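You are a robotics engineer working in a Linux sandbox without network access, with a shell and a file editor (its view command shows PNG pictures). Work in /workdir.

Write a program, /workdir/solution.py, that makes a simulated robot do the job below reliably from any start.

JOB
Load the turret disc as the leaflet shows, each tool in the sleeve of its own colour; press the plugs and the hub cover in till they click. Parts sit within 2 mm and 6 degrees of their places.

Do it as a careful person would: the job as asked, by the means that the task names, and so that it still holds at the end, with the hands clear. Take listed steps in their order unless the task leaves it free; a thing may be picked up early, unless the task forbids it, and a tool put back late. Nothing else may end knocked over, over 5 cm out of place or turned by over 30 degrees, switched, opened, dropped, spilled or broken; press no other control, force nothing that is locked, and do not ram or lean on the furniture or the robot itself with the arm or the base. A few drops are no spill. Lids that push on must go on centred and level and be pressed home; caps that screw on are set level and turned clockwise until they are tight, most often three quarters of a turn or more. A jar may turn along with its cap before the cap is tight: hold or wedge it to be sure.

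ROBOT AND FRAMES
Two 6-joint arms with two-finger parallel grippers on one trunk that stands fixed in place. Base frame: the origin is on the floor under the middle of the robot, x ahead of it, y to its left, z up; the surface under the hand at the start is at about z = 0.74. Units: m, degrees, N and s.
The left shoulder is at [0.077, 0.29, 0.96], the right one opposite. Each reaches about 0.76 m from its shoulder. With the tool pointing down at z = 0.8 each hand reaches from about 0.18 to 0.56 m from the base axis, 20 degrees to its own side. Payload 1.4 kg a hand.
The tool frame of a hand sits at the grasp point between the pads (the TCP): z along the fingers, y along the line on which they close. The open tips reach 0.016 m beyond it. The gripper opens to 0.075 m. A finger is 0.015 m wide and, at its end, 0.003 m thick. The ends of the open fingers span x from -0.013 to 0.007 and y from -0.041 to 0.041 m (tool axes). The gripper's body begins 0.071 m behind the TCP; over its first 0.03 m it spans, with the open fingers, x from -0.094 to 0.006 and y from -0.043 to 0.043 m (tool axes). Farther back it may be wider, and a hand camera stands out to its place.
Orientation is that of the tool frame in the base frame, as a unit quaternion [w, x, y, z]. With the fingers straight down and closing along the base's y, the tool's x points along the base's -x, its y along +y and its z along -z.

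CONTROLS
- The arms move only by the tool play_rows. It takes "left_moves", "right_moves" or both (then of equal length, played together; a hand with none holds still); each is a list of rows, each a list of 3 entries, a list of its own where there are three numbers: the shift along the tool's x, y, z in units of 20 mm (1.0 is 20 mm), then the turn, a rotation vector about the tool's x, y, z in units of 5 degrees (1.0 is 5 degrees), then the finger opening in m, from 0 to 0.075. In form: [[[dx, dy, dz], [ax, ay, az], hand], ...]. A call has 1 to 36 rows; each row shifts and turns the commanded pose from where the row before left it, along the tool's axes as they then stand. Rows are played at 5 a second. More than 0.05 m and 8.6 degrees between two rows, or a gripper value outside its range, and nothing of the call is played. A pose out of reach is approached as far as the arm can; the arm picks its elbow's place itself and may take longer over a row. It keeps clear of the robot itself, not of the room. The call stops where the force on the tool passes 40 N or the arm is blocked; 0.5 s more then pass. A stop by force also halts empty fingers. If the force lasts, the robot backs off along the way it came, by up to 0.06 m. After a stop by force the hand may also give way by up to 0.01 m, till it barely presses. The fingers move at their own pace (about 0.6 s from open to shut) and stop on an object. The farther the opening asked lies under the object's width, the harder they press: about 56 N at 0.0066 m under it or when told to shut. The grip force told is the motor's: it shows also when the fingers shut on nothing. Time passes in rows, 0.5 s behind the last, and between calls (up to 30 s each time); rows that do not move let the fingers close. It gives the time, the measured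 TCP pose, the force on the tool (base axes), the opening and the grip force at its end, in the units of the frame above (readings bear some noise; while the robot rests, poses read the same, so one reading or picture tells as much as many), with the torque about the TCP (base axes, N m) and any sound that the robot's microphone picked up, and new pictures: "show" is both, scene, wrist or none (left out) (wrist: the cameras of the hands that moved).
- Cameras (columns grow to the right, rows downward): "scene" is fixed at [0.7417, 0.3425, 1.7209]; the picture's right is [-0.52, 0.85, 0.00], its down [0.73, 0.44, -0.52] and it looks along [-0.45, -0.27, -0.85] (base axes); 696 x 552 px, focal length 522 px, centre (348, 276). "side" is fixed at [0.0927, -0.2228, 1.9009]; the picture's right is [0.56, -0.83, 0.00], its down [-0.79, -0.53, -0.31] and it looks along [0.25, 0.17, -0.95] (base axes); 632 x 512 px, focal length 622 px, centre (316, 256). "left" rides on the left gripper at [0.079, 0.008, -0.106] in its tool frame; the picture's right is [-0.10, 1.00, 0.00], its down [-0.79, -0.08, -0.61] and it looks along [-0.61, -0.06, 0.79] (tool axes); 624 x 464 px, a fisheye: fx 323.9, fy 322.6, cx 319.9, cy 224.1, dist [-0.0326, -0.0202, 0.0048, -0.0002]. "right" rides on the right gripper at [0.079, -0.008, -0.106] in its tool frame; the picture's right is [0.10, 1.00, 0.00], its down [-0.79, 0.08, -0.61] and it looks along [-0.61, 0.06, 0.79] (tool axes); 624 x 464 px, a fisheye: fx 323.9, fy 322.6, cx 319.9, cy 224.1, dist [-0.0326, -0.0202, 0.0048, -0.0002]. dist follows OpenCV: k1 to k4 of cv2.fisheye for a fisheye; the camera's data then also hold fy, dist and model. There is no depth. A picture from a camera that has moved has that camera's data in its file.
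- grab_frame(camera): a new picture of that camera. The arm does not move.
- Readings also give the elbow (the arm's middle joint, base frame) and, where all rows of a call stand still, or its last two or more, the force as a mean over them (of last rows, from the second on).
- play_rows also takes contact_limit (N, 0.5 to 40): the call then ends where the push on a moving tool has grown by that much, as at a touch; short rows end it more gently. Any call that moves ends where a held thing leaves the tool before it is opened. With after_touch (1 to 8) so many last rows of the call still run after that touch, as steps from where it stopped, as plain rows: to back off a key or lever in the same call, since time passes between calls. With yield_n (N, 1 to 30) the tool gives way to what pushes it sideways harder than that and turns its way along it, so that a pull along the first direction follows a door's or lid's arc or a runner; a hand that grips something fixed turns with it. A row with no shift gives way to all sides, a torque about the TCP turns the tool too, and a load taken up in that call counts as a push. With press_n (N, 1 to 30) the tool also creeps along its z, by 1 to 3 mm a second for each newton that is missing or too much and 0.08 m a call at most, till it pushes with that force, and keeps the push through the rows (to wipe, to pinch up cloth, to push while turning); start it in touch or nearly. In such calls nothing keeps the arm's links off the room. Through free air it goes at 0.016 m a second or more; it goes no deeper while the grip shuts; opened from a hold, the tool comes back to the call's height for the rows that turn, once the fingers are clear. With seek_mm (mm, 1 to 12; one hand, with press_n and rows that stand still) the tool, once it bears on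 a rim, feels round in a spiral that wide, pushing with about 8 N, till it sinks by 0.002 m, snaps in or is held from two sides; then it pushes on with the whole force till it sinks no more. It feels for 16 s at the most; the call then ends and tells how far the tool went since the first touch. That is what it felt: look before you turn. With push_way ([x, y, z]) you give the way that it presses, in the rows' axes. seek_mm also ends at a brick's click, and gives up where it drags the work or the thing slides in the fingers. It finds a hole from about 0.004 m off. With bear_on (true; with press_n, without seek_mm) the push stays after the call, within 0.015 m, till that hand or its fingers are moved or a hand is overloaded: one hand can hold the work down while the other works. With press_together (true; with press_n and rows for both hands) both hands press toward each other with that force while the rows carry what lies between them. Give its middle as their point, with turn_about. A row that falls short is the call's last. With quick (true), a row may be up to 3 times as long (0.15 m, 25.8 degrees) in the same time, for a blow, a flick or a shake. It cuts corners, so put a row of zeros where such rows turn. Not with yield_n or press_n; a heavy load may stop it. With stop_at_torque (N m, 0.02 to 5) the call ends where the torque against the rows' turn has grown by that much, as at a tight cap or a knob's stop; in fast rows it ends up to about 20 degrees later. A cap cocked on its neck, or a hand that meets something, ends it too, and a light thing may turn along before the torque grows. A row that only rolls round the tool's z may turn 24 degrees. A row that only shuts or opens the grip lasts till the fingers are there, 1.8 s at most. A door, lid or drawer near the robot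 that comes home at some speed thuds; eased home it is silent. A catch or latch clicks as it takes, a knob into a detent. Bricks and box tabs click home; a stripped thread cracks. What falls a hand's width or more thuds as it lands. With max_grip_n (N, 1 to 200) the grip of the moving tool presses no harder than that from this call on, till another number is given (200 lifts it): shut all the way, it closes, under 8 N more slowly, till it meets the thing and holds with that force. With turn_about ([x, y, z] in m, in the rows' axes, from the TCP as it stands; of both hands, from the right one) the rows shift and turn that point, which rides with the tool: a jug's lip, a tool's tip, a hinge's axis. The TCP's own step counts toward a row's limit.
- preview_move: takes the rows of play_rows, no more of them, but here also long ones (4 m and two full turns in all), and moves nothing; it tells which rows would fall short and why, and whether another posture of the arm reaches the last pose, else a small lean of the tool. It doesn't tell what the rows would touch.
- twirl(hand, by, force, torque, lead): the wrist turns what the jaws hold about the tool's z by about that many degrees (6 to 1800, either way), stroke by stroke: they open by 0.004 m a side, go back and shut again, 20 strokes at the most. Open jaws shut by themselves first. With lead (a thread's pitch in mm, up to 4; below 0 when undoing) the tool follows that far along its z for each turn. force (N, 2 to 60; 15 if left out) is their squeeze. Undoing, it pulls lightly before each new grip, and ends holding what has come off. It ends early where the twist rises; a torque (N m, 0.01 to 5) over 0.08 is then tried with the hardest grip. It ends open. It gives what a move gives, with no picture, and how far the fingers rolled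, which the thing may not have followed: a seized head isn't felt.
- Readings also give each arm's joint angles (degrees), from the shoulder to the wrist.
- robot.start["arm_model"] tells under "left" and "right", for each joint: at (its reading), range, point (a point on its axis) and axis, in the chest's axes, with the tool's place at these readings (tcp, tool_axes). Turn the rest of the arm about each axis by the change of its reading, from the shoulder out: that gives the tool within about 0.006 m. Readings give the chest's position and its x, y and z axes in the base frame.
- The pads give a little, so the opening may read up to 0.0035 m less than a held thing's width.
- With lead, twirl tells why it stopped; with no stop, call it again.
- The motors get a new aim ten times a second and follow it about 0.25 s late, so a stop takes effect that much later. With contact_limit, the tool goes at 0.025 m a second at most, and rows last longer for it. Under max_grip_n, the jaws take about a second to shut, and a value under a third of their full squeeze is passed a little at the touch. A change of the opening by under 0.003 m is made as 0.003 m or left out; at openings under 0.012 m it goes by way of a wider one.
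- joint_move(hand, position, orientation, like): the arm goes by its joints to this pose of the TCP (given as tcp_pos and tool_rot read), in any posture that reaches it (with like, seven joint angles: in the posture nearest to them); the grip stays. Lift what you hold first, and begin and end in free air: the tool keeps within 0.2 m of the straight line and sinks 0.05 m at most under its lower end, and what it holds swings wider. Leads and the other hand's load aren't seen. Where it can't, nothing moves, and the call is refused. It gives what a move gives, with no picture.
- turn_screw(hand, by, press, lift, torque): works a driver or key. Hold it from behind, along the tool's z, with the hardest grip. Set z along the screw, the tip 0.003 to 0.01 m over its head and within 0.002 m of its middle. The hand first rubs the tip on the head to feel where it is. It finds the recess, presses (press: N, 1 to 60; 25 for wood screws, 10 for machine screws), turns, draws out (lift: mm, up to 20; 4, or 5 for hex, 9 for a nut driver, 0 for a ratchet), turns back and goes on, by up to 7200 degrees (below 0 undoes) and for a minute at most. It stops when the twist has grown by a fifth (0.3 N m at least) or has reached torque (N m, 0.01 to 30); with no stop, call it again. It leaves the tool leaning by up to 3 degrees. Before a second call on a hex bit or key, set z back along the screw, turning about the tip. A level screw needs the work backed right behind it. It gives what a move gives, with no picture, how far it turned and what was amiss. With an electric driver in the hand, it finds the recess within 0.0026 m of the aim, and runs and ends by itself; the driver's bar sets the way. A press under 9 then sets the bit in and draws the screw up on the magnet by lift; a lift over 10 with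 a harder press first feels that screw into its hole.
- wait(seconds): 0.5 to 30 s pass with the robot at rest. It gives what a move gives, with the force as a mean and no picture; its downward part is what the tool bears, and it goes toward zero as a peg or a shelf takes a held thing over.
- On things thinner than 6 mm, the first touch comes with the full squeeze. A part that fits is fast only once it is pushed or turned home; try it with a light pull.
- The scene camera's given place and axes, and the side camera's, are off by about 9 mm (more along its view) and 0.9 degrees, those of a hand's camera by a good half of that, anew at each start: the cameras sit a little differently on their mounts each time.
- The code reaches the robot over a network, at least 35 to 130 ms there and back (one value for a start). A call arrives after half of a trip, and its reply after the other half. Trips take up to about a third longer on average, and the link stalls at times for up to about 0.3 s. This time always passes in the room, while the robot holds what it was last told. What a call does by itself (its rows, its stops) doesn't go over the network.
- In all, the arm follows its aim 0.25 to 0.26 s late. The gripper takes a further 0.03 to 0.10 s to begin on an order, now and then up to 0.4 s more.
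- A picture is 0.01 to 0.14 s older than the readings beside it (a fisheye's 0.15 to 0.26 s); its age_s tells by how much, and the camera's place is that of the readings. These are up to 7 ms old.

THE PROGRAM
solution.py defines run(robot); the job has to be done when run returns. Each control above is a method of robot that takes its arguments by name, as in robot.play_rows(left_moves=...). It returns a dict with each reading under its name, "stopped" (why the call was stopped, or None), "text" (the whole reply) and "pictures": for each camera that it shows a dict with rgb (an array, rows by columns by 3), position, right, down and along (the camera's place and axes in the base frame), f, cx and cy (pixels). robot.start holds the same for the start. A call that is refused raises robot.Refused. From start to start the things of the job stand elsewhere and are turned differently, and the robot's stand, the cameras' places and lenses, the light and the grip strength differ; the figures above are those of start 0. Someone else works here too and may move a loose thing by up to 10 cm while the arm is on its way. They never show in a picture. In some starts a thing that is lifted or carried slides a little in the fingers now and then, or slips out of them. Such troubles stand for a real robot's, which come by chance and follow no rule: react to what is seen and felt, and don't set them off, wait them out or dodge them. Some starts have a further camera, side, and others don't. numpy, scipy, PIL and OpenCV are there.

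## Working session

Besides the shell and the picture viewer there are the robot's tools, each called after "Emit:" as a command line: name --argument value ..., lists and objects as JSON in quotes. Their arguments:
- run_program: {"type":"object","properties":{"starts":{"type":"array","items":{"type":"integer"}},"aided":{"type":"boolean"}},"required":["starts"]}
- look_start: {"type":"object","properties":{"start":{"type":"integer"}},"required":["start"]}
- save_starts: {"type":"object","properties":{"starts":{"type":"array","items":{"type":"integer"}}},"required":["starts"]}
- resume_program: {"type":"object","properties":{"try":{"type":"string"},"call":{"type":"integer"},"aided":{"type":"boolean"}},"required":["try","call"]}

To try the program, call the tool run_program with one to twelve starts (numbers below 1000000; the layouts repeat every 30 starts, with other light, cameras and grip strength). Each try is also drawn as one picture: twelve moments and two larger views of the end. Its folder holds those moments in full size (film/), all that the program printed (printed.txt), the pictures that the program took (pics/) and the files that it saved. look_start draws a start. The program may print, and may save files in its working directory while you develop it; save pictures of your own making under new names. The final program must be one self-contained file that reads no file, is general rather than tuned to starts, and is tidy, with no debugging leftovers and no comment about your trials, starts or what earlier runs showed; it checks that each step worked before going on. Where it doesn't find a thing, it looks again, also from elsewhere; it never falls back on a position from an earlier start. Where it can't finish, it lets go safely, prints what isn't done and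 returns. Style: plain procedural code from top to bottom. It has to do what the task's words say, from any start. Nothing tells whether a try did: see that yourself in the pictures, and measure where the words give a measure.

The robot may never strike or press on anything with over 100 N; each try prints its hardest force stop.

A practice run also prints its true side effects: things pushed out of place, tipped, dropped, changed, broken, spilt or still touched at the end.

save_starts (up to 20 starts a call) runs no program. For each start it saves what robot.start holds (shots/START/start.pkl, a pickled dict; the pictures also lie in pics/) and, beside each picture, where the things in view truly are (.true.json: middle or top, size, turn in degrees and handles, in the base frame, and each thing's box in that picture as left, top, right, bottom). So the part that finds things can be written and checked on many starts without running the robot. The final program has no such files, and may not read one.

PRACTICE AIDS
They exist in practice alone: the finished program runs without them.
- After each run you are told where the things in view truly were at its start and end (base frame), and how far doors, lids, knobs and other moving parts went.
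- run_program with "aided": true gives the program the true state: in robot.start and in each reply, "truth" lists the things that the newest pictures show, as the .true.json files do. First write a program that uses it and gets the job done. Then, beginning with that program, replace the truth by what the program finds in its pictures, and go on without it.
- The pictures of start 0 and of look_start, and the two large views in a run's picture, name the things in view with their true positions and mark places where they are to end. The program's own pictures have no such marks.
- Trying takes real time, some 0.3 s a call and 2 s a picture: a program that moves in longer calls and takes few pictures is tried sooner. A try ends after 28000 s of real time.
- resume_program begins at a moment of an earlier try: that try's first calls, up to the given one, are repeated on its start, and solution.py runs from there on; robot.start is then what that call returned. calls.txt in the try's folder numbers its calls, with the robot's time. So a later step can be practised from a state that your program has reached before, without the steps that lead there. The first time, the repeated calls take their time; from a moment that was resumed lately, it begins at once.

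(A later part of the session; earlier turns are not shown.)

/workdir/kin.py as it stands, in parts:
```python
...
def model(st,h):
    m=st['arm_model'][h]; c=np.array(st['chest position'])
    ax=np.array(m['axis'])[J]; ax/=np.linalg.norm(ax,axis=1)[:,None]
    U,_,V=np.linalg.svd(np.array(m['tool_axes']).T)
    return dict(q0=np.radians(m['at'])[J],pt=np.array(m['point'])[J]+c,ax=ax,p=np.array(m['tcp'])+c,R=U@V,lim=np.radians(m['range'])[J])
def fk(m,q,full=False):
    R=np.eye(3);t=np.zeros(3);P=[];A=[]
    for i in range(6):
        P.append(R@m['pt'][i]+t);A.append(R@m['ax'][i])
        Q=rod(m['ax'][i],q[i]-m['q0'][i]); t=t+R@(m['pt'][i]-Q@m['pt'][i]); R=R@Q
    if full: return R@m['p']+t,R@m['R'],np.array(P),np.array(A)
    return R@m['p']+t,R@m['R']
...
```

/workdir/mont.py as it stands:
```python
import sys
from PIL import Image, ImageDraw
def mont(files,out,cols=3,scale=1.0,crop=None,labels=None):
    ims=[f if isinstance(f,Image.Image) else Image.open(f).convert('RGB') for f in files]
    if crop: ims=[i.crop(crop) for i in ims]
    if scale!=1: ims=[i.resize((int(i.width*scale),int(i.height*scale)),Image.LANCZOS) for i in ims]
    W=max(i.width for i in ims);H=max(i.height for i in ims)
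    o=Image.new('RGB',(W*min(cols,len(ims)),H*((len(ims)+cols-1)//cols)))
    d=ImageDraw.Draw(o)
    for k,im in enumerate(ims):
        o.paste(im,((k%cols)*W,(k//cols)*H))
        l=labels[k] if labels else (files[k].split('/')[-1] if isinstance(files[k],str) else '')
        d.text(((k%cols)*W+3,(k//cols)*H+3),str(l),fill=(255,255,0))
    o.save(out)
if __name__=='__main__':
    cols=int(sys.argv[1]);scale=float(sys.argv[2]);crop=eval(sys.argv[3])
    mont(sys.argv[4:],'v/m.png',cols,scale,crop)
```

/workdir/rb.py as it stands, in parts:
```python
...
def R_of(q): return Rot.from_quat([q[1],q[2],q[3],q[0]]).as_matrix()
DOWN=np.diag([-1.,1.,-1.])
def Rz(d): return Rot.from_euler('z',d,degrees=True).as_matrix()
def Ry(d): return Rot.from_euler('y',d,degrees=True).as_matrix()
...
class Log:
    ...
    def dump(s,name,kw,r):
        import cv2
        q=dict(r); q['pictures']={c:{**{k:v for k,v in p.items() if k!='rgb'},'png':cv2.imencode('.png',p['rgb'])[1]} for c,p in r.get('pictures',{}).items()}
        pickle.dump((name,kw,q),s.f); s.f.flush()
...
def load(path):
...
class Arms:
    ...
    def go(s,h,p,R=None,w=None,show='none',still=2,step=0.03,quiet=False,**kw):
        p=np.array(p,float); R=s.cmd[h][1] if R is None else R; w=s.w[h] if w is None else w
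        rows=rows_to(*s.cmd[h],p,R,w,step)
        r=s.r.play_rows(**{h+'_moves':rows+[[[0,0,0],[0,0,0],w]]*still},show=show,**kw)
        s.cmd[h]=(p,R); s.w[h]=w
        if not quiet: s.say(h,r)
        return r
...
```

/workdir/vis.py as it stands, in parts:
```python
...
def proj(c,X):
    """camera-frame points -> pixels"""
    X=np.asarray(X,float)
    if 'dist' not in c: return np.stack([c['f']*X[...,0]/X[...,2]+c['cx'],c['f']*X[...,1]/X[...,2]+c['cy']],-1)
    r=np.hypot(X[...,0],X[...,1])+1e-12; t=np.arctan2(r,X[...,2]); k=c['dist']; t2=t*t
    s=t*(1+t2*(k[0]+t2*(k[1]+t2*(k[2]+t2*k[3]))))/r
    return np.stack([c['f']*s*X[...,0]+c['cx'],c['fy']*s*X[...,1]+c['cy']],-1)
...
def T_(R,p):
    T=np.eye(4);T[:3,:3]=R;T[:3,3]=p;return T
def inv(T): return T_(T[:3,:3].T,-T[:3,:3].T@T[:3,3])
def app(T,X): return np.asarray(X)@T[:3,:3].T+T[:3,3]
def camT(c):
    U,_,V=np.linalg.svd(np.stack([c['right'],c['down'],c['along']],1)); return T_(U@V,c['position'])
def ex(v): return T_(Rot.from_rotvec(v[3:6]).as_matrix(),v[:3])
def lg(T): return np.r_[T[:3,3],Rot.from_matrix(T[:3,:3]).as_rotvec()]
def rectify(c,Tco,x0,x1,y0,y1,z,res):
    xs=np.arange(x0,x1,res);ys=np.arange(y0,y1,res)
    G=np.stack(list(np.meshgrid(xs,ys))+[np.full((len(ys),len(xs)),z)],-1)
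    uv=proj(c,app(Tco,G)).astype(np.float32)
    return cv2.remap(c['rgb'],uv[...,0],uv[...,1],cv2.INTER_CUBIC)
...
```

```bash
cd /workdir; cat > dfit.py <<'E'
from vis import *
from scipy.ndimage import gaussian_filter1d
ANG=np.radians(180+45*np.arange(8)); U8=np.stack([np.cos(ANG),np.sin(ANG),0*ANG],1)
LCOL=np.array([[160,45,45],[42,85,165],[180,155,35],[40,112,58],[172,172,168],[180,155,35],[180,88,25],[180,155,35]],float)
GREY=np.array([103,107,108.])
def seg(a,b,n,trim=0.15):
    a=np.array(a,float);b=np.array(b,float);t=np.linspace(trim,1-trim,n)[:,None]
    return a+t*(b-a),np.tile((b-a)/np.linalg.norm(b-a),(n,1))
def circ(c,r,n):
    a=np.arange(n)*2*np.pi/n; u=np.stack([np.cos(a),np.sin(a),0*a],1)
    return np.array(c)+r*u,np.stack([-u[:,1],u[:,0],0*a],1)
G0=np.array([0.0473,0.0090,0.0086,0.0006,0.1175,0.085,0.0103,0.0,0.0])  # label ring, half x, half y, x shift, apothem, hole ring, hole r, hole z, outline z
def disc_edges(g=G0):
    P=[];Tn=[];C=[];K=[]
    for k in range(8):
        c=U8[k]*g[0]+[g[3],0,0]; q=[c+[sx*g[1],sy*g[2],0] for sx,sy in((1,1),(-1,1),(-1,-1),(1,-1))]
        for i in range(4):
            p,t=seg(q[i],q[(i+1)%4],5);P.append(p);Tn.append(t);d=LCOL[k]-GREY;C+=[d/np.linalg.norm(d)]*5;K+=[0]*5
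        v=np.array([-U8[k][1],U8[k][0],0])*g[4]*np.tan(np.pi/8);c=U8[k]*g[4]+[0,0,g[8]]
        p,t=seg(c-v,c+v,14,0.06);P.append(p);Tn.append(t);C+=[np.zeros(3)]*14;K+=[1]*14
        p,t=circ(U8[k]*g[5]+[0,0,g[7]],g[6],12);P.append(p);Tn.append(t);C+=[-np.ones(3)/3**.5]*12;K+=[2]*12
    return np.concatenate(P),np.concatenate(Tn),np.array(C),np.array(K)
def gmask(c):
    if 'ok' not in c:
        g=c['rgb'].astype(np.float32); H,W=g.shape[:2]
        dark=(cv2.GaussianBlur(g,(0,0),1.5).max(2)<0.62*np.percentile(g.max(2),75)).astype(np.uint8)
        dark=cv2.morphologyEx(dark,cv2.MORPH_OPEN,np.ones((3,3)))
        n,lab=cv2.connectedComponents(dark); m=np.isin(lab,[l for l in set(lab[400:440,260:380].ravel())|{lab[0,0],lab[0,-1]} if l>0])
        c['ok']=cv2.dilate(m.astype(np.uint8),np.ones((7,7)))==0; c['fl']=g
    return c['ok']
def search(c,T,P,Tn,C,rad):
    ok=gmask(c); X=app(T,P); uv=proj(c,X); t=proj(c,X+Tn@T[:3,:3].T*1e-4)-uv; t/=np.linalg.norm(t,axis=1)[:,None]
    n=np.stack([t[:,1],-t[:,0]],1)   # towards the inside
    s=np.arange(-rad-2,rad+2.01,0.5); prof=0
    for o in (-1,0,1):
        q=(uv[:,None]+s[None,:,None]*n[:,None]+o*t[:,None]).astype(np.float32)
        prof=prof+cv2.remap(c['fl'],q[...,0],q[...,1],cv2.INTER_LINEAR)/3
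    d=gaussian_filter1d(prof,1.5,axis=1,order=1)*2
    g=np.where(C.any(1)[:,None],np.einsum('nsc,nc->ns',d,C),np.linalg.norm(d,axis=2))[:,3:-3]; s=s[3:-3]
    pk=np.zeros(g.shape,bool); pk[:,1:-1]=(g[:,1:-1]>=g[:,2:])&(g[:,1:-1]>g[:,:-2])
    sc=np.where(pk,g*np.exp(-0.5*(s/(rad*0.9))**2),0); j=sc.argmax(1).clip(1,len(s)-2); i=np.arange(len(P))
    a,b,e=g[i,j-1],g[i,j],g[i,j+1]; off=s[j]+0.5*(0.5*(a-e)/np.minimum(a-2*b+e,-1e-6)).clip(-1,1)
    H,W=ok.shape; iu=np.round(uv).astype(int); good=(iu[:,0]>4)&(iu[:,0]<W-5)&(iu[:,1]>4)&(iu[:,1]<H-5)&(X[:,2]>0.02)
    good&=ok[iu[:,1].clip(0,H-1),iu[:,0].clip(0,W-1)]
    return uv+off[:,None]*n,n,np.where(good&(sc[i,j]>0),np.clip((b-2)/8,0,1),0),good
def fit(c,T,P,Tn,C,K,rads=(8,5,3,2,2),wk=np.array([1,0.7,0.3])):
    for rad in rads:
        m,n,w,good=search(c,T,P,Tn,C,rad); w=w*wk[K]
        for it in range(4):
            X=app(T,P); r=((proj(c,X)-m)*n).sum(1)
            Jm=np.stack([((proj(c,app(T@ex(d),P))-m)*n).sum(1)-r for d in np.eye(6)*1e-6],1)/1e-6
            ww=w/(1+(r/(0.17*rad))**2); H=(Jm*ww[:,None]).T@Jm
            T=T@ex(-np.linalg.solve(H+np.eye(6)*10,Jm.T@(ww*r)))
    return T,m,n,ww,r,good,H
def coarse(c,Tw,D,span=0.09):
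    res=0.002; im=rectify(c,inv(Tw),D[0]-span-0.07,D[0]+span+0.07,D[1]-span-0.07,D[1]+span+0.07,D[2],res).astype(np.float32)
    ch=im/(im.sum(2,keepdims=True)+30); ch=cv2.GaussianBlur(ch-ch.mean(2,keepdims=True),(0,0),1.5); best=None
    for yaw in range(-16,17,4):
        for sc in (0.9,1,1.1):
            t=np.zeros((71,71,3),np.float32)
            for k in range(8):
                p=Rz(yaw)@U8[k]*0.0473*sc/res+35; q=np.array([p+Rz(yaw)@[sx*4.5,sy*4.5,0] for sx,sy in((1,1),(-1,1),(-1,-1),(1,-1))])[:,:2]
                cv2.fillConvexPoly(t,np.round(q*16).astype(np.int32),(LCOL[k]/LCOL[k].sum()-1/3).tolist(),shift=4)
            m=cv2.matchTemplate(ch,cv2.GaussianBlur(t,(0,0),1.5),cv2.TM_CCOEFF_NORMED); _,v,_,l=cv2.minMaxLoc(m)
            if best is None or v>best[0]: best=(v,yaw,sc,np.array([D[0]-span+l[0]*res,D[1]-span+l[1]*res,D[2]]))
    v,yaw,sc,p=best; p=Tw[:3,3]+(p-Tw[:3,3])/sc
    return inv(Tw)@T_(Rz(yaw),p),v
def draw(c,T,P,w=None,S=2,im=None,col=(0,255,0)):
    if im is None: im=cv2.resize(c['rgb'],None,fx=S,fy=S,interpolation=cv2.INTER_CUBIC)
    for k,u in enumerate(proj(c,app(T,P))):
        if np.abs(u).max()<2000: cv2.circle(im,tuple(np.round(((u+0.5)*S-0.5)*16).astype(int)),14,col if w is None or w[k]>0.1 else (255,0,255),-1,cv2.LINE_AA,4)
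    return im
E
cat > /tmp/a.py <<'E'
import sys; sys.path.insert(0,'/workdir')
from dfit import *
from mont import *
E=disc_edges(); out={}
for run in ('006_start0','007_start1','007_start3'):
    L=load('runs/'+run); td=[t for t in L[0][2]['truth'] if t['name']=='twist drill'][0]['centre']; D=np.array([td[0]-0.06,td[1]+0.246,0.80])
    res=[];ims=[]
    for i,(n,kw,r) in enumerate(L[1:],1):
        for h,c in r['pictures'].items():
            T,v=coarse(c,camT(c),D); T,m,nn,ww,rr,good,H=fit(c,T,*E)
            q=(ww[E[3]==0]>0.4).sum()
            res.append(dict(i=i,h=h,T=T,m=m,n=nn,w=ww,q=q,H=H,v=v,ang=np.radians(r[h+'_joint angles'])[J],cam=camT(c),tcp=T_(R_of(r[h+'_tool_rot']),r[h+'_tcp_pos']),c={k:c[k] for k in('f','fy','cx','cy','dist')},force=r[h+'_force']))
            if i%40==0: ims.append(Image.fromarray(draw(c,T,E[0],ww,1)))
    out[run]=dict(res=res,st={k:v for k,v in L[0][2].items() if k!='pictures'}); print(run,[int(x['q']) for x in res])
pickle.dump(out,open('cal.pkl','wb'))
mont(ims,'v/m.png',3)
E
time python3 /tmp/a.py
```

```text
006_start0 [65, 31, 138, 114, 119, 124, 130, 139, 129, 128, 132, 134, 131, 134, 131, 82, 122, 111, 116, 135, 125, 145, 143, 78, 76, 76, 68, 78, 71, 81, 129, 120, 116, 135, 107, 122, 85, 63, 114, 114, 118, 115, 115, 111, 115, 144, 84, 111, 118, 58, 130, 71, 128, 144, 149, 147, 140, 141, 143, 146, 142, 117, 106, 129, 120, 137, 153, 142, 125, 134, 128, 106, 123, 126, 124, 75, 132, 102, 27, 144, 141, 115, 103, 44, 35, 41, 48, 42, 54, 39, 61, 140, 133, 49, 134, 99, 86, 121, 130, 128, 128, 128, 128, 128, 126, 122, 114, 107, 124, 122, 69, 98, 130, 66, 64, 58, 52, 72, 71, 67, 70, 124, 76, 128, 133, 101, 113, 123, 88, 83, 84, 90, 91, 100, 90, 135, 109, 113, 125, 117, 116, 135, 113, 136, 135, 140, 139, 131, 136, 136]
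007_start1 [76, 37, 140, 61, 124, 127, 122, 141, 111, 126, 112, 127, 105, 113, 123, 128, 133, 120, 104, 122, 50, 105, 100, 57, 62, 58, 58, 63, 67, 58, 136, 21, 105, 158, 118, 120, 118, 56, 58, 62, 56, 54, 59, 62, 58, 142, 28, 123, 139, 129, 123, 65, 121, 100, 99, 101, 84, 96, 100, 102, 142, 107, 133, 131, 44, 72, 121, 105, 118, 125, 121, 119, 116, 122, 122, 112, 90, 71, 131, 59, 79, 148, 127, 82, 79, 80, 85, 82, 83, 80, 160, 134, 134, 125, 118, 131, 151, 84, 146, 149, 148, 149, 147, 146, 148, 98, 102, 87, 109, 134, 148, 120, 140, 119, 119, 126, 127, 118, 121, 117, 137, 138, 128, 90, 90, 132, 128, 107, 115, 110, 114, 121, 112, 117, 114, 63, 54, 131, 101, 132, 129, 123, 159, 156, 147, 149, 146, 148, 151, 156]
007_start3 [68, 139, 67, 55, 114, 120, 115, 132, 87, 95, 83, 85, 79, 108, 85, 103, 114, 116, 151, 115, 71, 123, 99, 89, 87, 84, 94, 92, 91, 93, 69, 64, 110, 149, 119, 61, 46, 117, 129, 125, 132, 130, 131, 118, 126, 125, 121, 111, 114, 146, 116, 131, 127, 132, 133, 131, 130, 130, 130, 130, 71, 107, 126, 121, 155, 113, 118, 95, 66, 73, 68, 66, 68, 70, 70, 69, 70, 112, 80, 120, 131, 90, 100, 117, 118, 125, 109, 128, 116, 119, 83, 108, 106, 121, 148, 125, 130, 104, 75, 69, 62, 79, 70, 66, 70, 109, 100, 122, 109, 47, 77, 68, 62, 124, 116, 128, 135, 125, 134, 125, 95, 142, 62, 121, 118, 151, 104, 56, 131, 133, 130, 129, 133, 132, 132, 96, 120, 113, 55, 126, 115, 128, 115, 53, 46, 56, 52, 41, 50, 42]
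real	1m8.158s
user	1m7.243s
sys	0m1.012s
```

View /workdir/v/m.png

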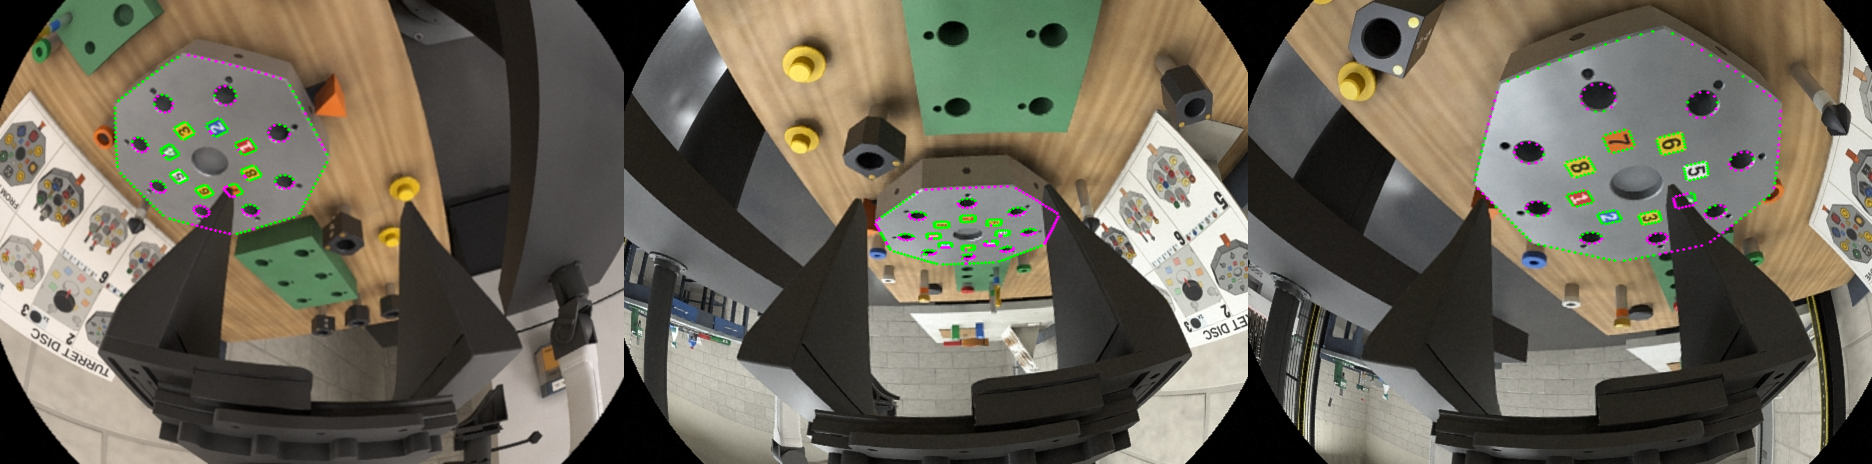

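```bash
cd /workdir; cat > /tmp/a.py <<'E'
import sys; sys.path.insert(0,'/workdir')
from dfit import *
from scipy.optimize import least_squares
np.set_printoptions(precision=2,suppress=True,linewidth=200)
C=pickle.load(open('cal.pkl','rb'))
SC=np.r_[[1000]*3,[180/np.pi]*3]
for run,o in C.items():
    for h in ('right','left'):
        m=model(o['st'],h); X=[x for x in o['res'] if x['h']==h and x['q']>85]
        M=inv(X[0]['tcp'])@X[0]['cam']
        D=np.array([lg(x['cam']@x['T']) for x in X])*SC
        print(run,h,len(X),'raw mean',D.mean(0),'sd',D.std(0))
        def grav(q):
            p,R,P,A=fk(m,q,True)
            pts=[((P[1]+P[2])/2,1.5,1),((P[2]+P[3])/2,1.0,2),(P[3],0.5,3),(P[4],0.4,4),(p+R@[-0.044,0,-0.1],0.7,5)]
            return np.array([sum(A[j]@np.cross(c-P[j],[0,0,-9.81*w]) for c,w,l in pts if l>=j) for j in range(6)])
        Gv=np.array([grav(x['ang']) for x in X])
        def f(v,mode):
            out=[]
            for x,g in zip(X,Gv):
                dq=v[12:18]*[0,1,1,1,1,0]
                if mode>=1: dq=dq+v[19:25]*g*0.01
                if mode>=2: dq=dq+v[25:31]*np.sign(g)*0.01
                T0=T_(*fk(m,x['ang'])[::-1]); T1=T_(*fk(m,x['ang']+dq)[::-1])
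                Tc=T1@inv(T0)@x['cam']@ex(v[6:12]); T=x['T'].copy(); T[:3,3]*=1+v[18]
                out.append(lg(inv(ex(v[:6]))@Tc@T)*SC*[1,1,1,3,3,3])
            return np.r_[np.ravel(out),v[19:]*0.3,v[3:5]*300]
        for mode in (0,1,2):
            s=least_squares(f,np.r_[D.mean(0)/SC,np.zeros(25)],args=(mode,),loss='soft_l1',max_nfev=12,x_scale='jac'); v=s.x
            r=s.fun[:len(X)*6].reshape(-1,6)/[1,1,1,3,3,3]
            print('  mode',mode,'rms',1.48*np.median(np.abs(r),0),'disc',v[:6]*SC,'mount',v[6:12]*SC,'dq',np.degrees(v[13:17]),'scale %.4f'%v[18],v[20:25] if mode else '',v[26:31] if mode>1 else '')
E
time python3 /tmp/a.py
```

```text
006_start0 right 60 raw mean [374.26 -52.63 800.8    1.04   2.12  -2.12] sd [2.44 3.07 2.75 0.26 0.42 0.39]
  mode 0 rms [0.75 0.8  0.69 0.18 0.22 0.13] disc [384.73 -54.73 798.22   0.02   0.42  -0.57] mount [-3.84  0.21 -1.48  0.13  0.99 -1.61] dq [ 0.59  0.08 -1.37  1.48] scale 0.0033  
  mode 1 rms [0.75 0.81 0.55 0.16 0.19 0.15] disc [383.43 -55.42 798.8    0.07   0.4   -0.49] mount [-4.02 -1.2  -0.16  0.08  1.02 -1.69] dq [-0.2   1.51 -1.23  1.41] scale 0.0027 [ 0.08 -0.45  1.37  1.28 -0.01] 
  mode 2 rms [0.7  0.83 0.47 0.14 0.18 0.14] disc [383.13 -55.5  798.3    0.03   0.44  -0.48] mount [-3.85 -1.2  -0.06  0.1   1.04 -1.67] dq [-0.19  1.59 -1.4   1.43] scale 0.0022 [ 0.08 -0.45  1.18  0.12  0.  ] [ 0.    0.    0.26  0.14 -0.06]
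006_start0 left 52 raw mean [381.84 -52.05 791.28   0.92   1.67  -3.03] sd [5.41 4.2  2.4  0.86 0.85 0.23]
  mode 0 rms [1.09 0.76 0.31 0.16 0.11 0.17] disc [387.05 -49.75 796.72  -0.12   0.71   0.73] mount [-11.72   1.66  -9.94  -0.74   2.18  -3.04] dq [ 0.61  0.23 -1.63  1.38] scale 0.0032  
  mode 1 rms [1.08 0.8  0.41 0.13 0.07 0.17] disc [386.22 -48.8  795.29  -0.06   0.73   0.71] mount [-11.78   0.28  -8.14  -0.79   2.19  -3.01] dq [ 0.06  1.   -1.7   1.37] scale 0.0018 [ 0.05 -0.16  0.67  1.99  0.01] 
  mode 2 rms [1.02 0.8  0.42 0.14 0.06 0.17] disc [386.2  -48.64 795.58  -0.05   0.71   0.68] mount [-11.83   0.37  -8.28  -0.8    2.2   -3.04] dq [ 0.    1.15 -1.71  1.39] scale 0.0020 [ 0.06 -0.19  0.69  1.41  0.01] [-0.   -0.02  0.04  0.06  0.14]
007_start1 right 50 raw mean [433.44  60.55 798.45   0.07  -1.54   3.13] sd [4.98 3.63 2.5  0.52 0.67 0.5 ]
  mode 0 rms [0.96 0.93 0.77 0.2  0.16 0.18] disc [423.75  57.17 803.36   0.12   0.79   0.13] mount [ 9.4   9.58 -9.57  0.26 -2.48  2.47] dq [ 1.07 -0.88  1.19 -1.16] scale 0.0015  
  mode 1 rms [1.09 0.75 0.82 0.14 0.15 0.18] disc [422.49  56.01 804.24   0.12   0.74   0.15] mount [ 9.48  8.31 -8.41  0.21 -2.48  2.42] dq [ 0.3   0.71  1.23 -1.17] scale 0.0006 [ 0.05 -0.43  0.91  1.14  0.01] 
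  mode 2 rms [0.94 0.68 0.87 0.15 0.15 0.17] disc [422.62  56.09 803.56   0.1    0.78   0.11] mount [ 9.66  8.41 -8.33  0.22 -2.52  2.48] dq [ 0.24  0.13  0.82 -1.17] scale 0.0005 [ 0.05 -0.27  0.73  0.74  0.  ] [0.22 0.14 0.67 0.06 0.09]
007_start1 left 62 raw mean [424.99  45.74 794.99  -1.63   0.71   1.74] sd [2.95 4.92 2.24 1.01 0.4  0.44]
  mode 0 rms [0.7  0.92 0.44 0.12 0.16 0.15] disc [425.56  53.75 797.91   0.01   0.45   0.26] mount [ 5.95  6.21 -4.39 -0.57 -0.54  2.2 ] dq [ 0.78 -0.18  1.02  0.81] scale 0.0007  
  mode 1 rms [0.72 0.84 0.32 0.1  0.11 0.16] disc [424.    54.67 799.32   0.     0.35   0.26] mount [ 5.68  5.23 -3.29 -0.63 -0.53  2.22] dq [-0.15  0.73  1.08  0.83] scale -0.0017 [ 0.08 -0.22  0.93  0.85 -0.01] 
  mode 2 rms [0.69 0.77 0.31 0.11 0.09 0.16] disc [424.01  54.73 799.29   0.02   0.34   0.25] mount [ 5.63  5.22 -3.29 -0.63 -0.52  2.21] dq [-0.16  0.77  1.07  0.85] scale -0.0016 [ 0.08 -0.23  0.96  0.47 -0.  ] [-0.    0.   -0.    0.06 -0.06]
007_start3 right 54 raw mean [478.07 -57.15 799.05  -2.3    0.98   2.01] sd [3.26 2.6  3.39 0.38 0.54 0.45]
  mode 0 rms [0.7  1.06 0.54 0.1  0.09 0.15] disc [486.64 -44.   795.53   0.02   0.62   0.09] mount [ 6.37 -0.84  2.41 -0.23 -1.45  2.04] dq [ 1.01 -0.36 -2.1  -0.9 ] scale 0.0030  
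  mode 1 rms [0.76 0.88 0.38 0.12 0.08 0.14] disc [485.52 -44.85 798.14   0.07   0.5    0.13] mount [ 6.18 -1.59  2.71 -0.27 -1.43  1.98] dq [ 0.23  1.11 -1.93 -0.9 ] scale 0.0023 [ 0.05 -0.45  0.83  0.03 -0.  ] 
  mode 2 rms [0.66 0.97 0.39 0.14 0.08 0.15] disc [485.37 -44.9  797.63   0.06   0.54   0.08] mount [ 6.4  -1.6   2.73 -0.29 -1.48  2.04] dq [ 0.28  1.15 -1.94 -0.91] scale 0.0024 [ 0.06 -0.46  0.83 -0.79 -0.  ] [ 0.   -0.    0.    0.16 -0.04]
007_start3 left 50 raw mean [475.72 -51.37 818.56  -4.04  -0.81   4.69] sd [8.95 5.38 5.1  1.42 0.61 0.61]
  mode 0 rms [0.83 0.64 0.45 0.14 0.24 0.14] disc [469.21 -43.81 804.26   0.13   0.04   0.27] mount [ 6.68  0.35  9.61  0.13 -2.83  4.21] dq [ 0.47 -0.5   3.48  1.33] scale 0.0063  
  mode 1 rms [0.94 0.62 0.47 0.13 0.14 0.14] disc [467.9  -42.93 799.09   0.38   0.23   0.3 ] mount [ 6.11 -2.52 12.53  0.01 -2.74  4.23] dq [0.41 1.52 3.35 1.29] scale 0.0047 [ 0.03 -0.64  1.67  2.86 -0.  ] 
  mode 2 rms [0.94 0.53 0.53 0.15 0.13 0.11] disc [470.31 -45.13 808.5   -0.36  -0.57   0.23] mount [ 6.49 -2.3  11.74 -0.09 -2.81  4.29] dq [-0.24  0.67  2.54  1.29] scale 0.0059 [ 0.02 -0.51  1.43  0.89  0.  ] [-0.33  0.66  1.49  0.02 -0.05]
real	1m14.298s
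user	1m28.121s
sys	0m0.106s
```

```bash
cd /workdir; cat > /tmp/a.py <<'E'
import sys; sys.path.insert(0,'/workdir')
from dfit import *
from scipy.optimize import least_squares
np.set_printoptions(precision=2,suppress=True,linewidth=200)
C=pickle.load(open('cal.pkl','rb'))
SC=np.r_[[1000]*3,[180/np.pi]*3]
for run,o in C.items():
    for h in ('right','left'):
        m=model(o['st'],h); X=[x for x in o['res'] if x['h']==h]
        b=np.zeros(6)
        for a,x in zip(X,X[1:]):
            b=np.clip(b+(x['ang']-a['ang'])/np.radians(0.25),-1,1); x['b']=b
        X=[x for x in X[1:] if x['q']>85]
        def grav(q):
            p,R,P,A=fk(m,q,True)
            pts=[((P[1]+P[2])/2,1.5,1),((P[2]+P[3])/2,1.0,2),(P[3],0.5,3),(P[4],0.4,4),(p+R@[-0.044,0,-0.1],0.7,5)]
            return np.array([sum(A[j]@np.cross(c-P[j],[0,0,-9.81*w]) for c,w,l in pts if l>=j) for j in range(6)])
        # linear model
        D0=np.median([lg(x['cam']@x['T']) for x in X],0)
        Gv=np.array([grav(x['ang']) for x in X]); Bv=np.array([x['b'] for x in X]); Q=np.array([x['ang'] for x in X]); Q=Q-Q.mean(0)
        for name,use in (('off',''),('grav','g'),('g+back','gb'),('g+gain','gq'),('all','gbq')):
            v=np.r_[D0,np.zeros(31)]
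            pri=np.r_[[1e-3]*3,100,100,1e-3,[1]*6,1e6,1,1,1,1,1e6,100,[1 if 'g' in use else 1e5]*6,[1 if 'b' in use else 1e5]*6,[1 if 'q' in use else 1e5]*6]
            for it in range(4):
                A_=[];r_=[]
                for x,g,b,q in zip(X,Gv,Bv,Q):
                    dq=v[12:18]+0.01*(v[19:25]*g+v[25:31]*b+v[31:37]*q)
                    p,R,P,A=fk(m,x['ang']+dq,True)
                    Tc=T_(R,p)@inv(T_(*fk(m,x['ang'])[::-1]))@x['cam']@ex(v[6:12]); T=x['T'].copy(); T[:3,3]*=1+v[18]; Td=Tc@T
                    r=np.r_[Td[:3,3]-v[:3],Rot.from_matrix(Td[:3,:3]@ex(v[:6])[:3,:3].T).as_rotvec()]
                    Jq=np.r_[np.cross(A,Td[:3,3]-P).T,A.T]; Rc=Tc[:3,:3]
                    Jm=np.c_[np.r_[Rc,0*Rc],np.r_[np.cross(Rc.T,Td[:3,3]-Tc[:3,3]).T,Rc]]
                    Jall=np.c_[-np.eye(6),Jm,Jq,np.r_[Td[:3,3]-Tc[:3,3],0,0,0],Jq*g*.01,Jq*b*.01,Jq*q*.01]
                    w=SC*[1,1,1,3,3,3]; A_.append(Jall*w[:,None]); r_.append(r*w)
                A_=np.concatenate(A_); r_=np.concatenate(r_); w=1/np.sqrt(1+(r_/1.0)**2) if it else np.ones(len(r_))
                v-=np.linalg.lstsq(np.r_[A_*w[:,None],np.diag(pri)],np.r_[r_*w,pri*v],rcond=None)[0]
            r=r_.reshape(-1,6)/[1,1,1,3,3,3]
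            print(run,h,name,'rms',1.48*np.median(np.abs(r),0),*(['z %.1f'%(v[2]*1000),'g',v[20:24],'b',v[25:31]*0.573,'q',v[31:37],'sc %.4f'%v[18]] if name in('all','g+back') else []))
E
time python3 /tmp/a.py
```

```text
006_start0 right off rms [0.77 0.84 0.63 0.19 0.21 0.12]
006_start0 right grav rms [0.7  0.81 0.49 0.16 0.18 0.14]
006_start0 right g+back rms [0.49 0.37 0.47 0.16 0.19 0.07] z 798.3 g [ 0.05 -0.29  0.69  0.51] b [-0.11  0.01 -0.01 -0.02 -0.07 -0.03] q [ 0.  0. -0.  0. -0.  0.] sc 0.0005
006_start0 right g+gain rms [0.69 0.77 0.54 0.15 0.15 0.13]
006_start0 right all rms [0.45 0.36 0.49 0.15 0.16 0.07] z 797.1 g [-0.04 -0.41  1.21  0.13] b [-0.11  0.01 -0.   -0.02 -0.07 -0.04] q [ 0.15  0.28 -0.75 -0.14 -0.37  0.09] sc -0.0052
006_start0 left off rms [1.09 0.79 0.28 0.14 0.11 0.16]
006_start0 left grav rms [1.07 0.77 0.29 0.13 0.08 0.16]
006_start0 left g+back rms [0.3  0.23 0.22 0.13 0.09 0.05] z 796.9 g [ 0.02 -0.02  0.23  0.71] b [-0.12 -0.03 -0.02 -0.01 -0.02  0.01] q [ 0. -0. -0. -0. -0. -0.] sc 0.0018
006_start0 left g+gain rms [1.07 0.81 0.25 0.12 0.07 0.16]
006_start0 left all rms [0.33 0.26 0.24 0.11 0.08 0.05] z 796.3 g [ 0.08 -0.05  0.13  0.27] b [-0.12 -0.03 -0.01 -0.01 -0.02  0.  ] q [ 0.08 -0.52 -0.25 -0.37 -0.55  0.01] sc -0.0001
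007_start1 right off rms [1.03 0.88 0.85 0.2  0.16 0.17]
007_start1 right grav rms [1.05 0.71 0.82 0.14 0.14 0.18]
007_start1 right g+back rms [0.58 0.56 0.8  0.16 0.15 0.13] z 806.1 g [ 0.03 -0.17  0.5   0.35] b [-0.12 -0.02 -0.01 -0.   -0.04  0.01] q [ 0. -0. -0. -0. -0. -0.] sc 0.0007
007_start1 right g+gain rms [1.01 0.67 0.81 0.14 0.14 0.16]
007_start1 right all rms [0.56 0.61 0.71 0.16 0.14 0.14] z 806.4 g [ 0.08 -0.21  0.47  0.17] b [-0.12 -0.02 -0.   -0.   -0.03  0.02] q [ 0.06 -0.51 -0.31 -0.26 -0.18 -0.1 ] sc -0.0011
007_start1 left off rms [0.67 0.86 0.42 0.11 0.14 0.14]
007_start1 left grav rms [0.68 0.77 0.32 0.09 0.09 0.16]
007_start1 left g+back rms [0.27 0.33 0.26 0.1  0.1  0.05] z 799.2 g [ 0.06 -0.13  0.58  0.51] b [-0.12 -0.02  0.   -0.   -0.03 -0.01] q [ 0.  0. -0.  0. -0.  0.] sc -0.0022
007_start1 left g+gain rms [0.59 0.76 0.3  0.09 0.1  0.13]
007_start1 left all rms [0.23 0.28 0.27 0.09 0.08 0.05] z 797.7 g [ 0.01 -0.14  0.85  0.18] b [-0.12 -0.02  0.   -0.   -0.03 -0.02] q [ 0.02  0.21 -0.27  0.04 -0.34  0.06] sc -0.0048
007_start3 right off rms [0.76 0.98 0.48 0.11 0.08 0.14]
007_start3 right grav rms [0.8  0.88 0.36 0.09 0.09 0.15]
007_start3 right g+back rms [0.52 0.31 0.39 0.1  0.08 0.08] z 796.0 g [ 0.03 -0.2   0.53  0.06] b [-0.11 -0.01  0.01  0.01 -0.03 -0.02] q [ 0.  0. -0.  0. -0.  0.] sc 0.0007
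007_start3 right g+gain rms [0.77 0.89 0.38 0.11 0.07 0.13]
007_start3 right all rms [0.49 0.3  0.36 0.1  0.07 0.06] z 795.7 g [-0.03 -0.23  0.55 -0.  ] b [-0.12 -0.01  0.01  0.01 -0.04 -0.03] q [ 0.1   0.22 -0.31 -0.2  -0.08  0.07] sc -0.0011
007_start3 left off rms [0.76 0.62 0.44 0.15 0.23 0.14]
007_start3 left grav rms [0.85 0.57 0.45 0.14 0.16 0.12]
007_start3 left g+back rms [0.52 0.45 0.31 0.13 0.17 0.12] z 806.0 g [-0.01 -0.43  0.9   0.67] b [-0.11  0.    0.05  0.03 -0.07 -0.02] q [-0.  0. -0.  0. -0.  0.] sc 0.0040
007_start3 left g+gain rms [0.82 0.45 0.49 0.14 0.13 0.13]
007_start3 left all rms [0.5  0.47 0.37 0.12 0.15 0.11] z 804.6 g [-0.12 -0.36  0.97  0.3 ] b [-0.11  0.01  0.05  0.03 -0.06 -0.02] q [-0.27  0.27 -0.66 -0.34 -0.58 -0.02] sc -0.0014
real	0m3.134s
user	0m5.997s
sys	0m0.043s
```

```bash
cd /workdir
cat > /tmp/a.py <<'E'
import sys; sys.path.insert(0,'/workdir')
from dfit import *
np.set_printoptions(precision=3,suppress=True,linewidth=200)
C=pickle.load(open('cal.pkl','rb'))
SC=np.r_[[1000]*3,[180/np.pi]*3]
for run,o in C.items():
    for h in ('right','left'):
        m=model(o['st'],h); X=[x for x in o['res'] if x['h']==h]
        a=np.array([lg(inv(x['tcp'])@x['cam']) for x in X])*SC
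        b=np.array([lg(inv(T_(*fk(m,x['ang'])[::-1]))@x['cam']) for x in X])*SC
        print(run,h,a.mean(0),a.std(0),b.mean(0),b.std(0))
E
python3 /tmp/a.py
cat > solution.py <<'E'
import sys; sys.path.insert(0,'/workdir')
from kin import *
def run(robot):
    sys.stdout=open('out.txt','w')
    robot=Log(robot); A=Arms(robot); go=A.go
    go('left',[0.28,0.3,1.0],DOWN); go('right',[0.28,-0.3,1.0],DOWN)
    for h,sg in (('left',1),('right',-1)):
        go(h,[0.25,0.48*sg,0.95],Rz(60*sg)@Ry(8)@DOWN)
        for w in (0.075,0.06,0.045,0.03,0.015,0.0,0.075):
            go(h,A.cmd[h][0],w=w,still=4); go(h,A.cmd[h][0],show='wrist')
        go(h,[0.28,0.3*sg,1.0],DOWN)
    go('right',[0.33,-0.12,1.08],Rz(80)@Ry(-45)@DOWN)
    for yaw in (-130,-90,-45,0,45):
        go('left',[0.33+0.044*(1-np.cos(np.radians(yaw)))*0,0.12,0.93],Rz(yaw)@DOWN)
        go('right',[0.33,-0.12,1.08],show='wrist')
        go('right',[0.33,-0.12,1.0],show='wrist')
    sys.stdout.flush()
E
```

```text
006_start0 right [  79.795   -7.71  -106.457  -30.512  -27.805   81.034] [0.185 0.355 0.196 0.091 0.073 0.049] [  79.728   -7.632 -106.455  -30.525  -27.793   81.023] [0.221 0.269 0.181 0.08  0.07  0.049]
006_start0 left [  79.545    7.534 -105.793  -28.55   -31.434   91.777] [0.264 0.209 0.177 0.064 0.076 0.053] [  79.582    7.647 -105.819  -28.571  -31.419   91.77 ] [0.245 0.23  0.208 0.063 0.067 0.058]
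007_start1 right [  79.186   -7.539 -106.236  -30.625  -27.786   81.054] [0.257 0.243 0.164 0.068 0.049 0.047] [  79.106   -7.579 -106.337  -30.61   -27.781   81.054] [0.239 0.245 0.233 0.052 0.049 0.056]
007_start1 left [  80.029    7.85  -105.943  -28.51   -31.319   91.811] [0.226 0.254 0.192 0.068 0.064 0.046] [  79.88     7.787 -106.146  -28.49   -31.318   91.811] [0.23  0.27  0.277 0.062 0.059 0.052]
007_start3 right [  79.084   -7.799 -106.214  -30.529  -27.824   81.069] [0.187 0.284 0.178 0.077 0.054 0.048] [  79.148   -7.862 -106.28   -30.531  -27.828   81.079] [0.238 0.29  0.202 0.069 0.049 0.052]
007_start3 left [  79.729    8.148 -105.806  -28.497  -31.454   91.783] [0.316 0.196 0.2   0.055 0.072 0.056] [  79.668    8.058 -105.835  -28.507  -31.452   91.801] [0.272 0.159 0.219 0.05  0.071 0.059]
```

Emit:
run_program --starts '[0]'

```text
start 0: the program ran to its end; ended at 92 s after 50 calls; force stops 0; side effects: none; picture: runs/008_start0/film.png
truly, at the start (base frame, m): tool holder middle [0.206, 0.378, 0.775], turned 22.0 degrees; red reducing sleeve middle [0.309, -0.335, 0.758], turned 128.0 degrees; spotting drill middle [0.44, -0.458, 0.786], turned -90.0 degrees; tool holder middle [0.303, 0.087, 0.775], turned -164.0 degrees; blue reducing sleeve middle [0.501, -0.256, 0.758], turned -49.0 degrees; twist drill middle [0.44, -0.296, 0.798], turned -90.0 degrees; tool holder middle [0.222, 0.148, 0.775], turned 26.0 degrees; green reducing sleeve middle [0.443, -0.5, 0.758], turned -2.0 degrees; reamer middle [0.44, -0.404, 0.794], turned -90.0 degrees; tool holder middle [0.239, 0.28, 0.775], turned -114.0 degrees; white reducing sleeve middle [0.214, -0.251, 0.758], turned -145.0 degrees; countersink middle [0.529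, -0.085, 0.782], turned -177.0 degrees; tool holder middle [0.525, 0.227, 0.775], turned 104.0 degrees; orange reducing sleeve middle [0.322, -0.452, 0.758], turned 24.0 degrees; bar stop middle [0.416, -0.183, 0.778], turned 165.0 degrees; blanking plug middle [0.208, -0.139, 0.753], turned 153.0 degrees
truly, at the end (base frame, m): tool holder middle [0.206, 0.378, 0.775], turned 22.0 degrees; red reducing sleeve middle [0.309, -0.335, 0.758], turned 128.0 degrees; spotting drill middle [0.44, -0.458, 0.786], turned -90.0 degrees; tool holder middle [0.303, 0.087, 0.775], turned -164.0 degrees; blue reducing sleeve middle [0.501, -0.256, 0.758], turned -49.0 degrees; twist drill middle [0.44, -0.296, 0.798], turned -90.0 degrees; tool holder middle [0.222, 0.148, 0.775], turned 26.0 degrees; green reducing sleeve middle [0.443, -0.5, 0.758], turned -2.0 degrees; reamer middle [0.44, -0.404, 0.794], turned -90.0 degrees; tool holder middle [0.239, 0.28, 0.775], turned -114.0 degrees; white reducing sleeve middle [0.214, -0.251, 0.758], turned -145.0 degrees; countersink middle [0.529, -0.085, 0.782], turned -177.0 degrees; tool holder middle [0.525, 0.227, 0.775], turned 104.0 degrees; orange reducing sleeve middle [0.322, -0.452, 0.758], turned 24.0 degrees; bar stop middle [0.416, -0.183, 0.778], turned 165.0 degrees; blanking plug middle [0.208, -0.139, 0.753], turned 153.0 degrees
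```

```bash
cd /workdir; R=$(ls -d runs/* | tail -1); echo $R; tail -16 $R/out.txt | cut -c1-220; python3 mont.py 3 1 None $(ls $R/pics/*right.png | tail -10 | sed -n '2p;3p;4p;7p;8p;10p')
```

```text
runs/008_start0
35 right [ 0.33 -0.12  1.08] err [-1.3 -1.7 -1.1] [-0.2  0.6 -0.3] [-1.8, -0.4, -1.3] 0.0747 0.1 None 61.4 
36 left [0.33 0.12 0.93] err [ 0.9 -0.8  1.1] [-0.46 -0.09  0.31] [0.5, 0.5, 0.1] 0.075 0.2 None 66.2 
37 right [ 0.33 -0.12  1.08] err [-1.2 -1.5 -0.9] [-0.2  0.6 -0.3] [-1.9, -0.7, -0.7] 0.0747 0.1 None 67.4 
38 right [ 0.33 -0.12  1.  ] err [-0.3 -0.4  0.4] [-0.1   0.01 -0.18] [1.0, -0.2, 1.5] 0.0747 0.1 None 69.0 
39 left [0.33 0.12 0.93] err [-0.1 -1.4  0.1] [-0.41 -0.08 -0.32] [-1.4, 1.0, -0.7] 0.075 0.2 None 71.2 
40 right [ 0.33 -0.12  1.08] err [ 0.3 -0.1 -1.2] [-0.01 -0.16  0.  ] [-1.4, -0.7, -1.5] 0.0747 0.0 None 72.9 
41 right [ 0.33 -0.12  1.  ] err [2.  0.4 0.7] [-0.   -0.1  -0.14] [1.5, -0.7, 0.6] 0.0747 0.0 None 74.5 
42 left [0.33 0.12 0.93] err [-1.1 -0.3  0.2] [-0.15 -0.06 -0.28] [-1.7, 0.8, -1.1] 0.075 0.0 None 76.9 
43 right [ 0.33 -0.12  1.08] err [-0.1 -0.5 -0.7] [-0.01 -0.16  0.  ] [-1.7, -0.7, -1.0] 0.0747 0.0 None 78.5 
44 right [ 0.33 -0.12  1.  ] err [ 0.1 -0.7  0.2] [-0.1   0.01 -0.18] [1.8, 0.7, 0.5] 0.0747 0.1 None 80.1 
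45 left [0.33 0.12 0.93] err [-0.2 -0.5 -1.8] [ 0.    0.46 -0.46] [1.5, -1.0, -0.5] 0.075 0.2 None 82.6 
46 right [ 0.33 -0.12  1.08] err [ 0.4 -1.5 -1. ] [-0.04 -0.19  0.09] [-1.3, 0.8, -1.9] 0.0747 0.1 None 84.2 
47 right [ 0.33 -0.12  1.  ] err [ 2.   0.7 -1.6] [ 0.03 -0.27  0.06] [0.5, 0.0, -0.4] 0.0747 0.2 None 85.8 
48 left [0.33 0.12 0.93] err [-0.2 -0.8 -1.8] [ 0.02  0.26 -0.44] [-0.1, -0.9, -0.3] 0.075 0.1 None 88.2 
49 right [ 0.33 -0.12  1.08] err [0.6 0.2 0.1] [ 0.14 -0.24  0.16] [-1.3, -0.8, -1.6] 0.0747 0.1 None 89.8 
50 right [ 0.33 -0.12  1.  ] err [ 1.5  0.6 -1.2] [-0.02  0.02 -0.  ] [1.7, 0.8, 1.4] 0.0747 0.1 None 91.5 
```

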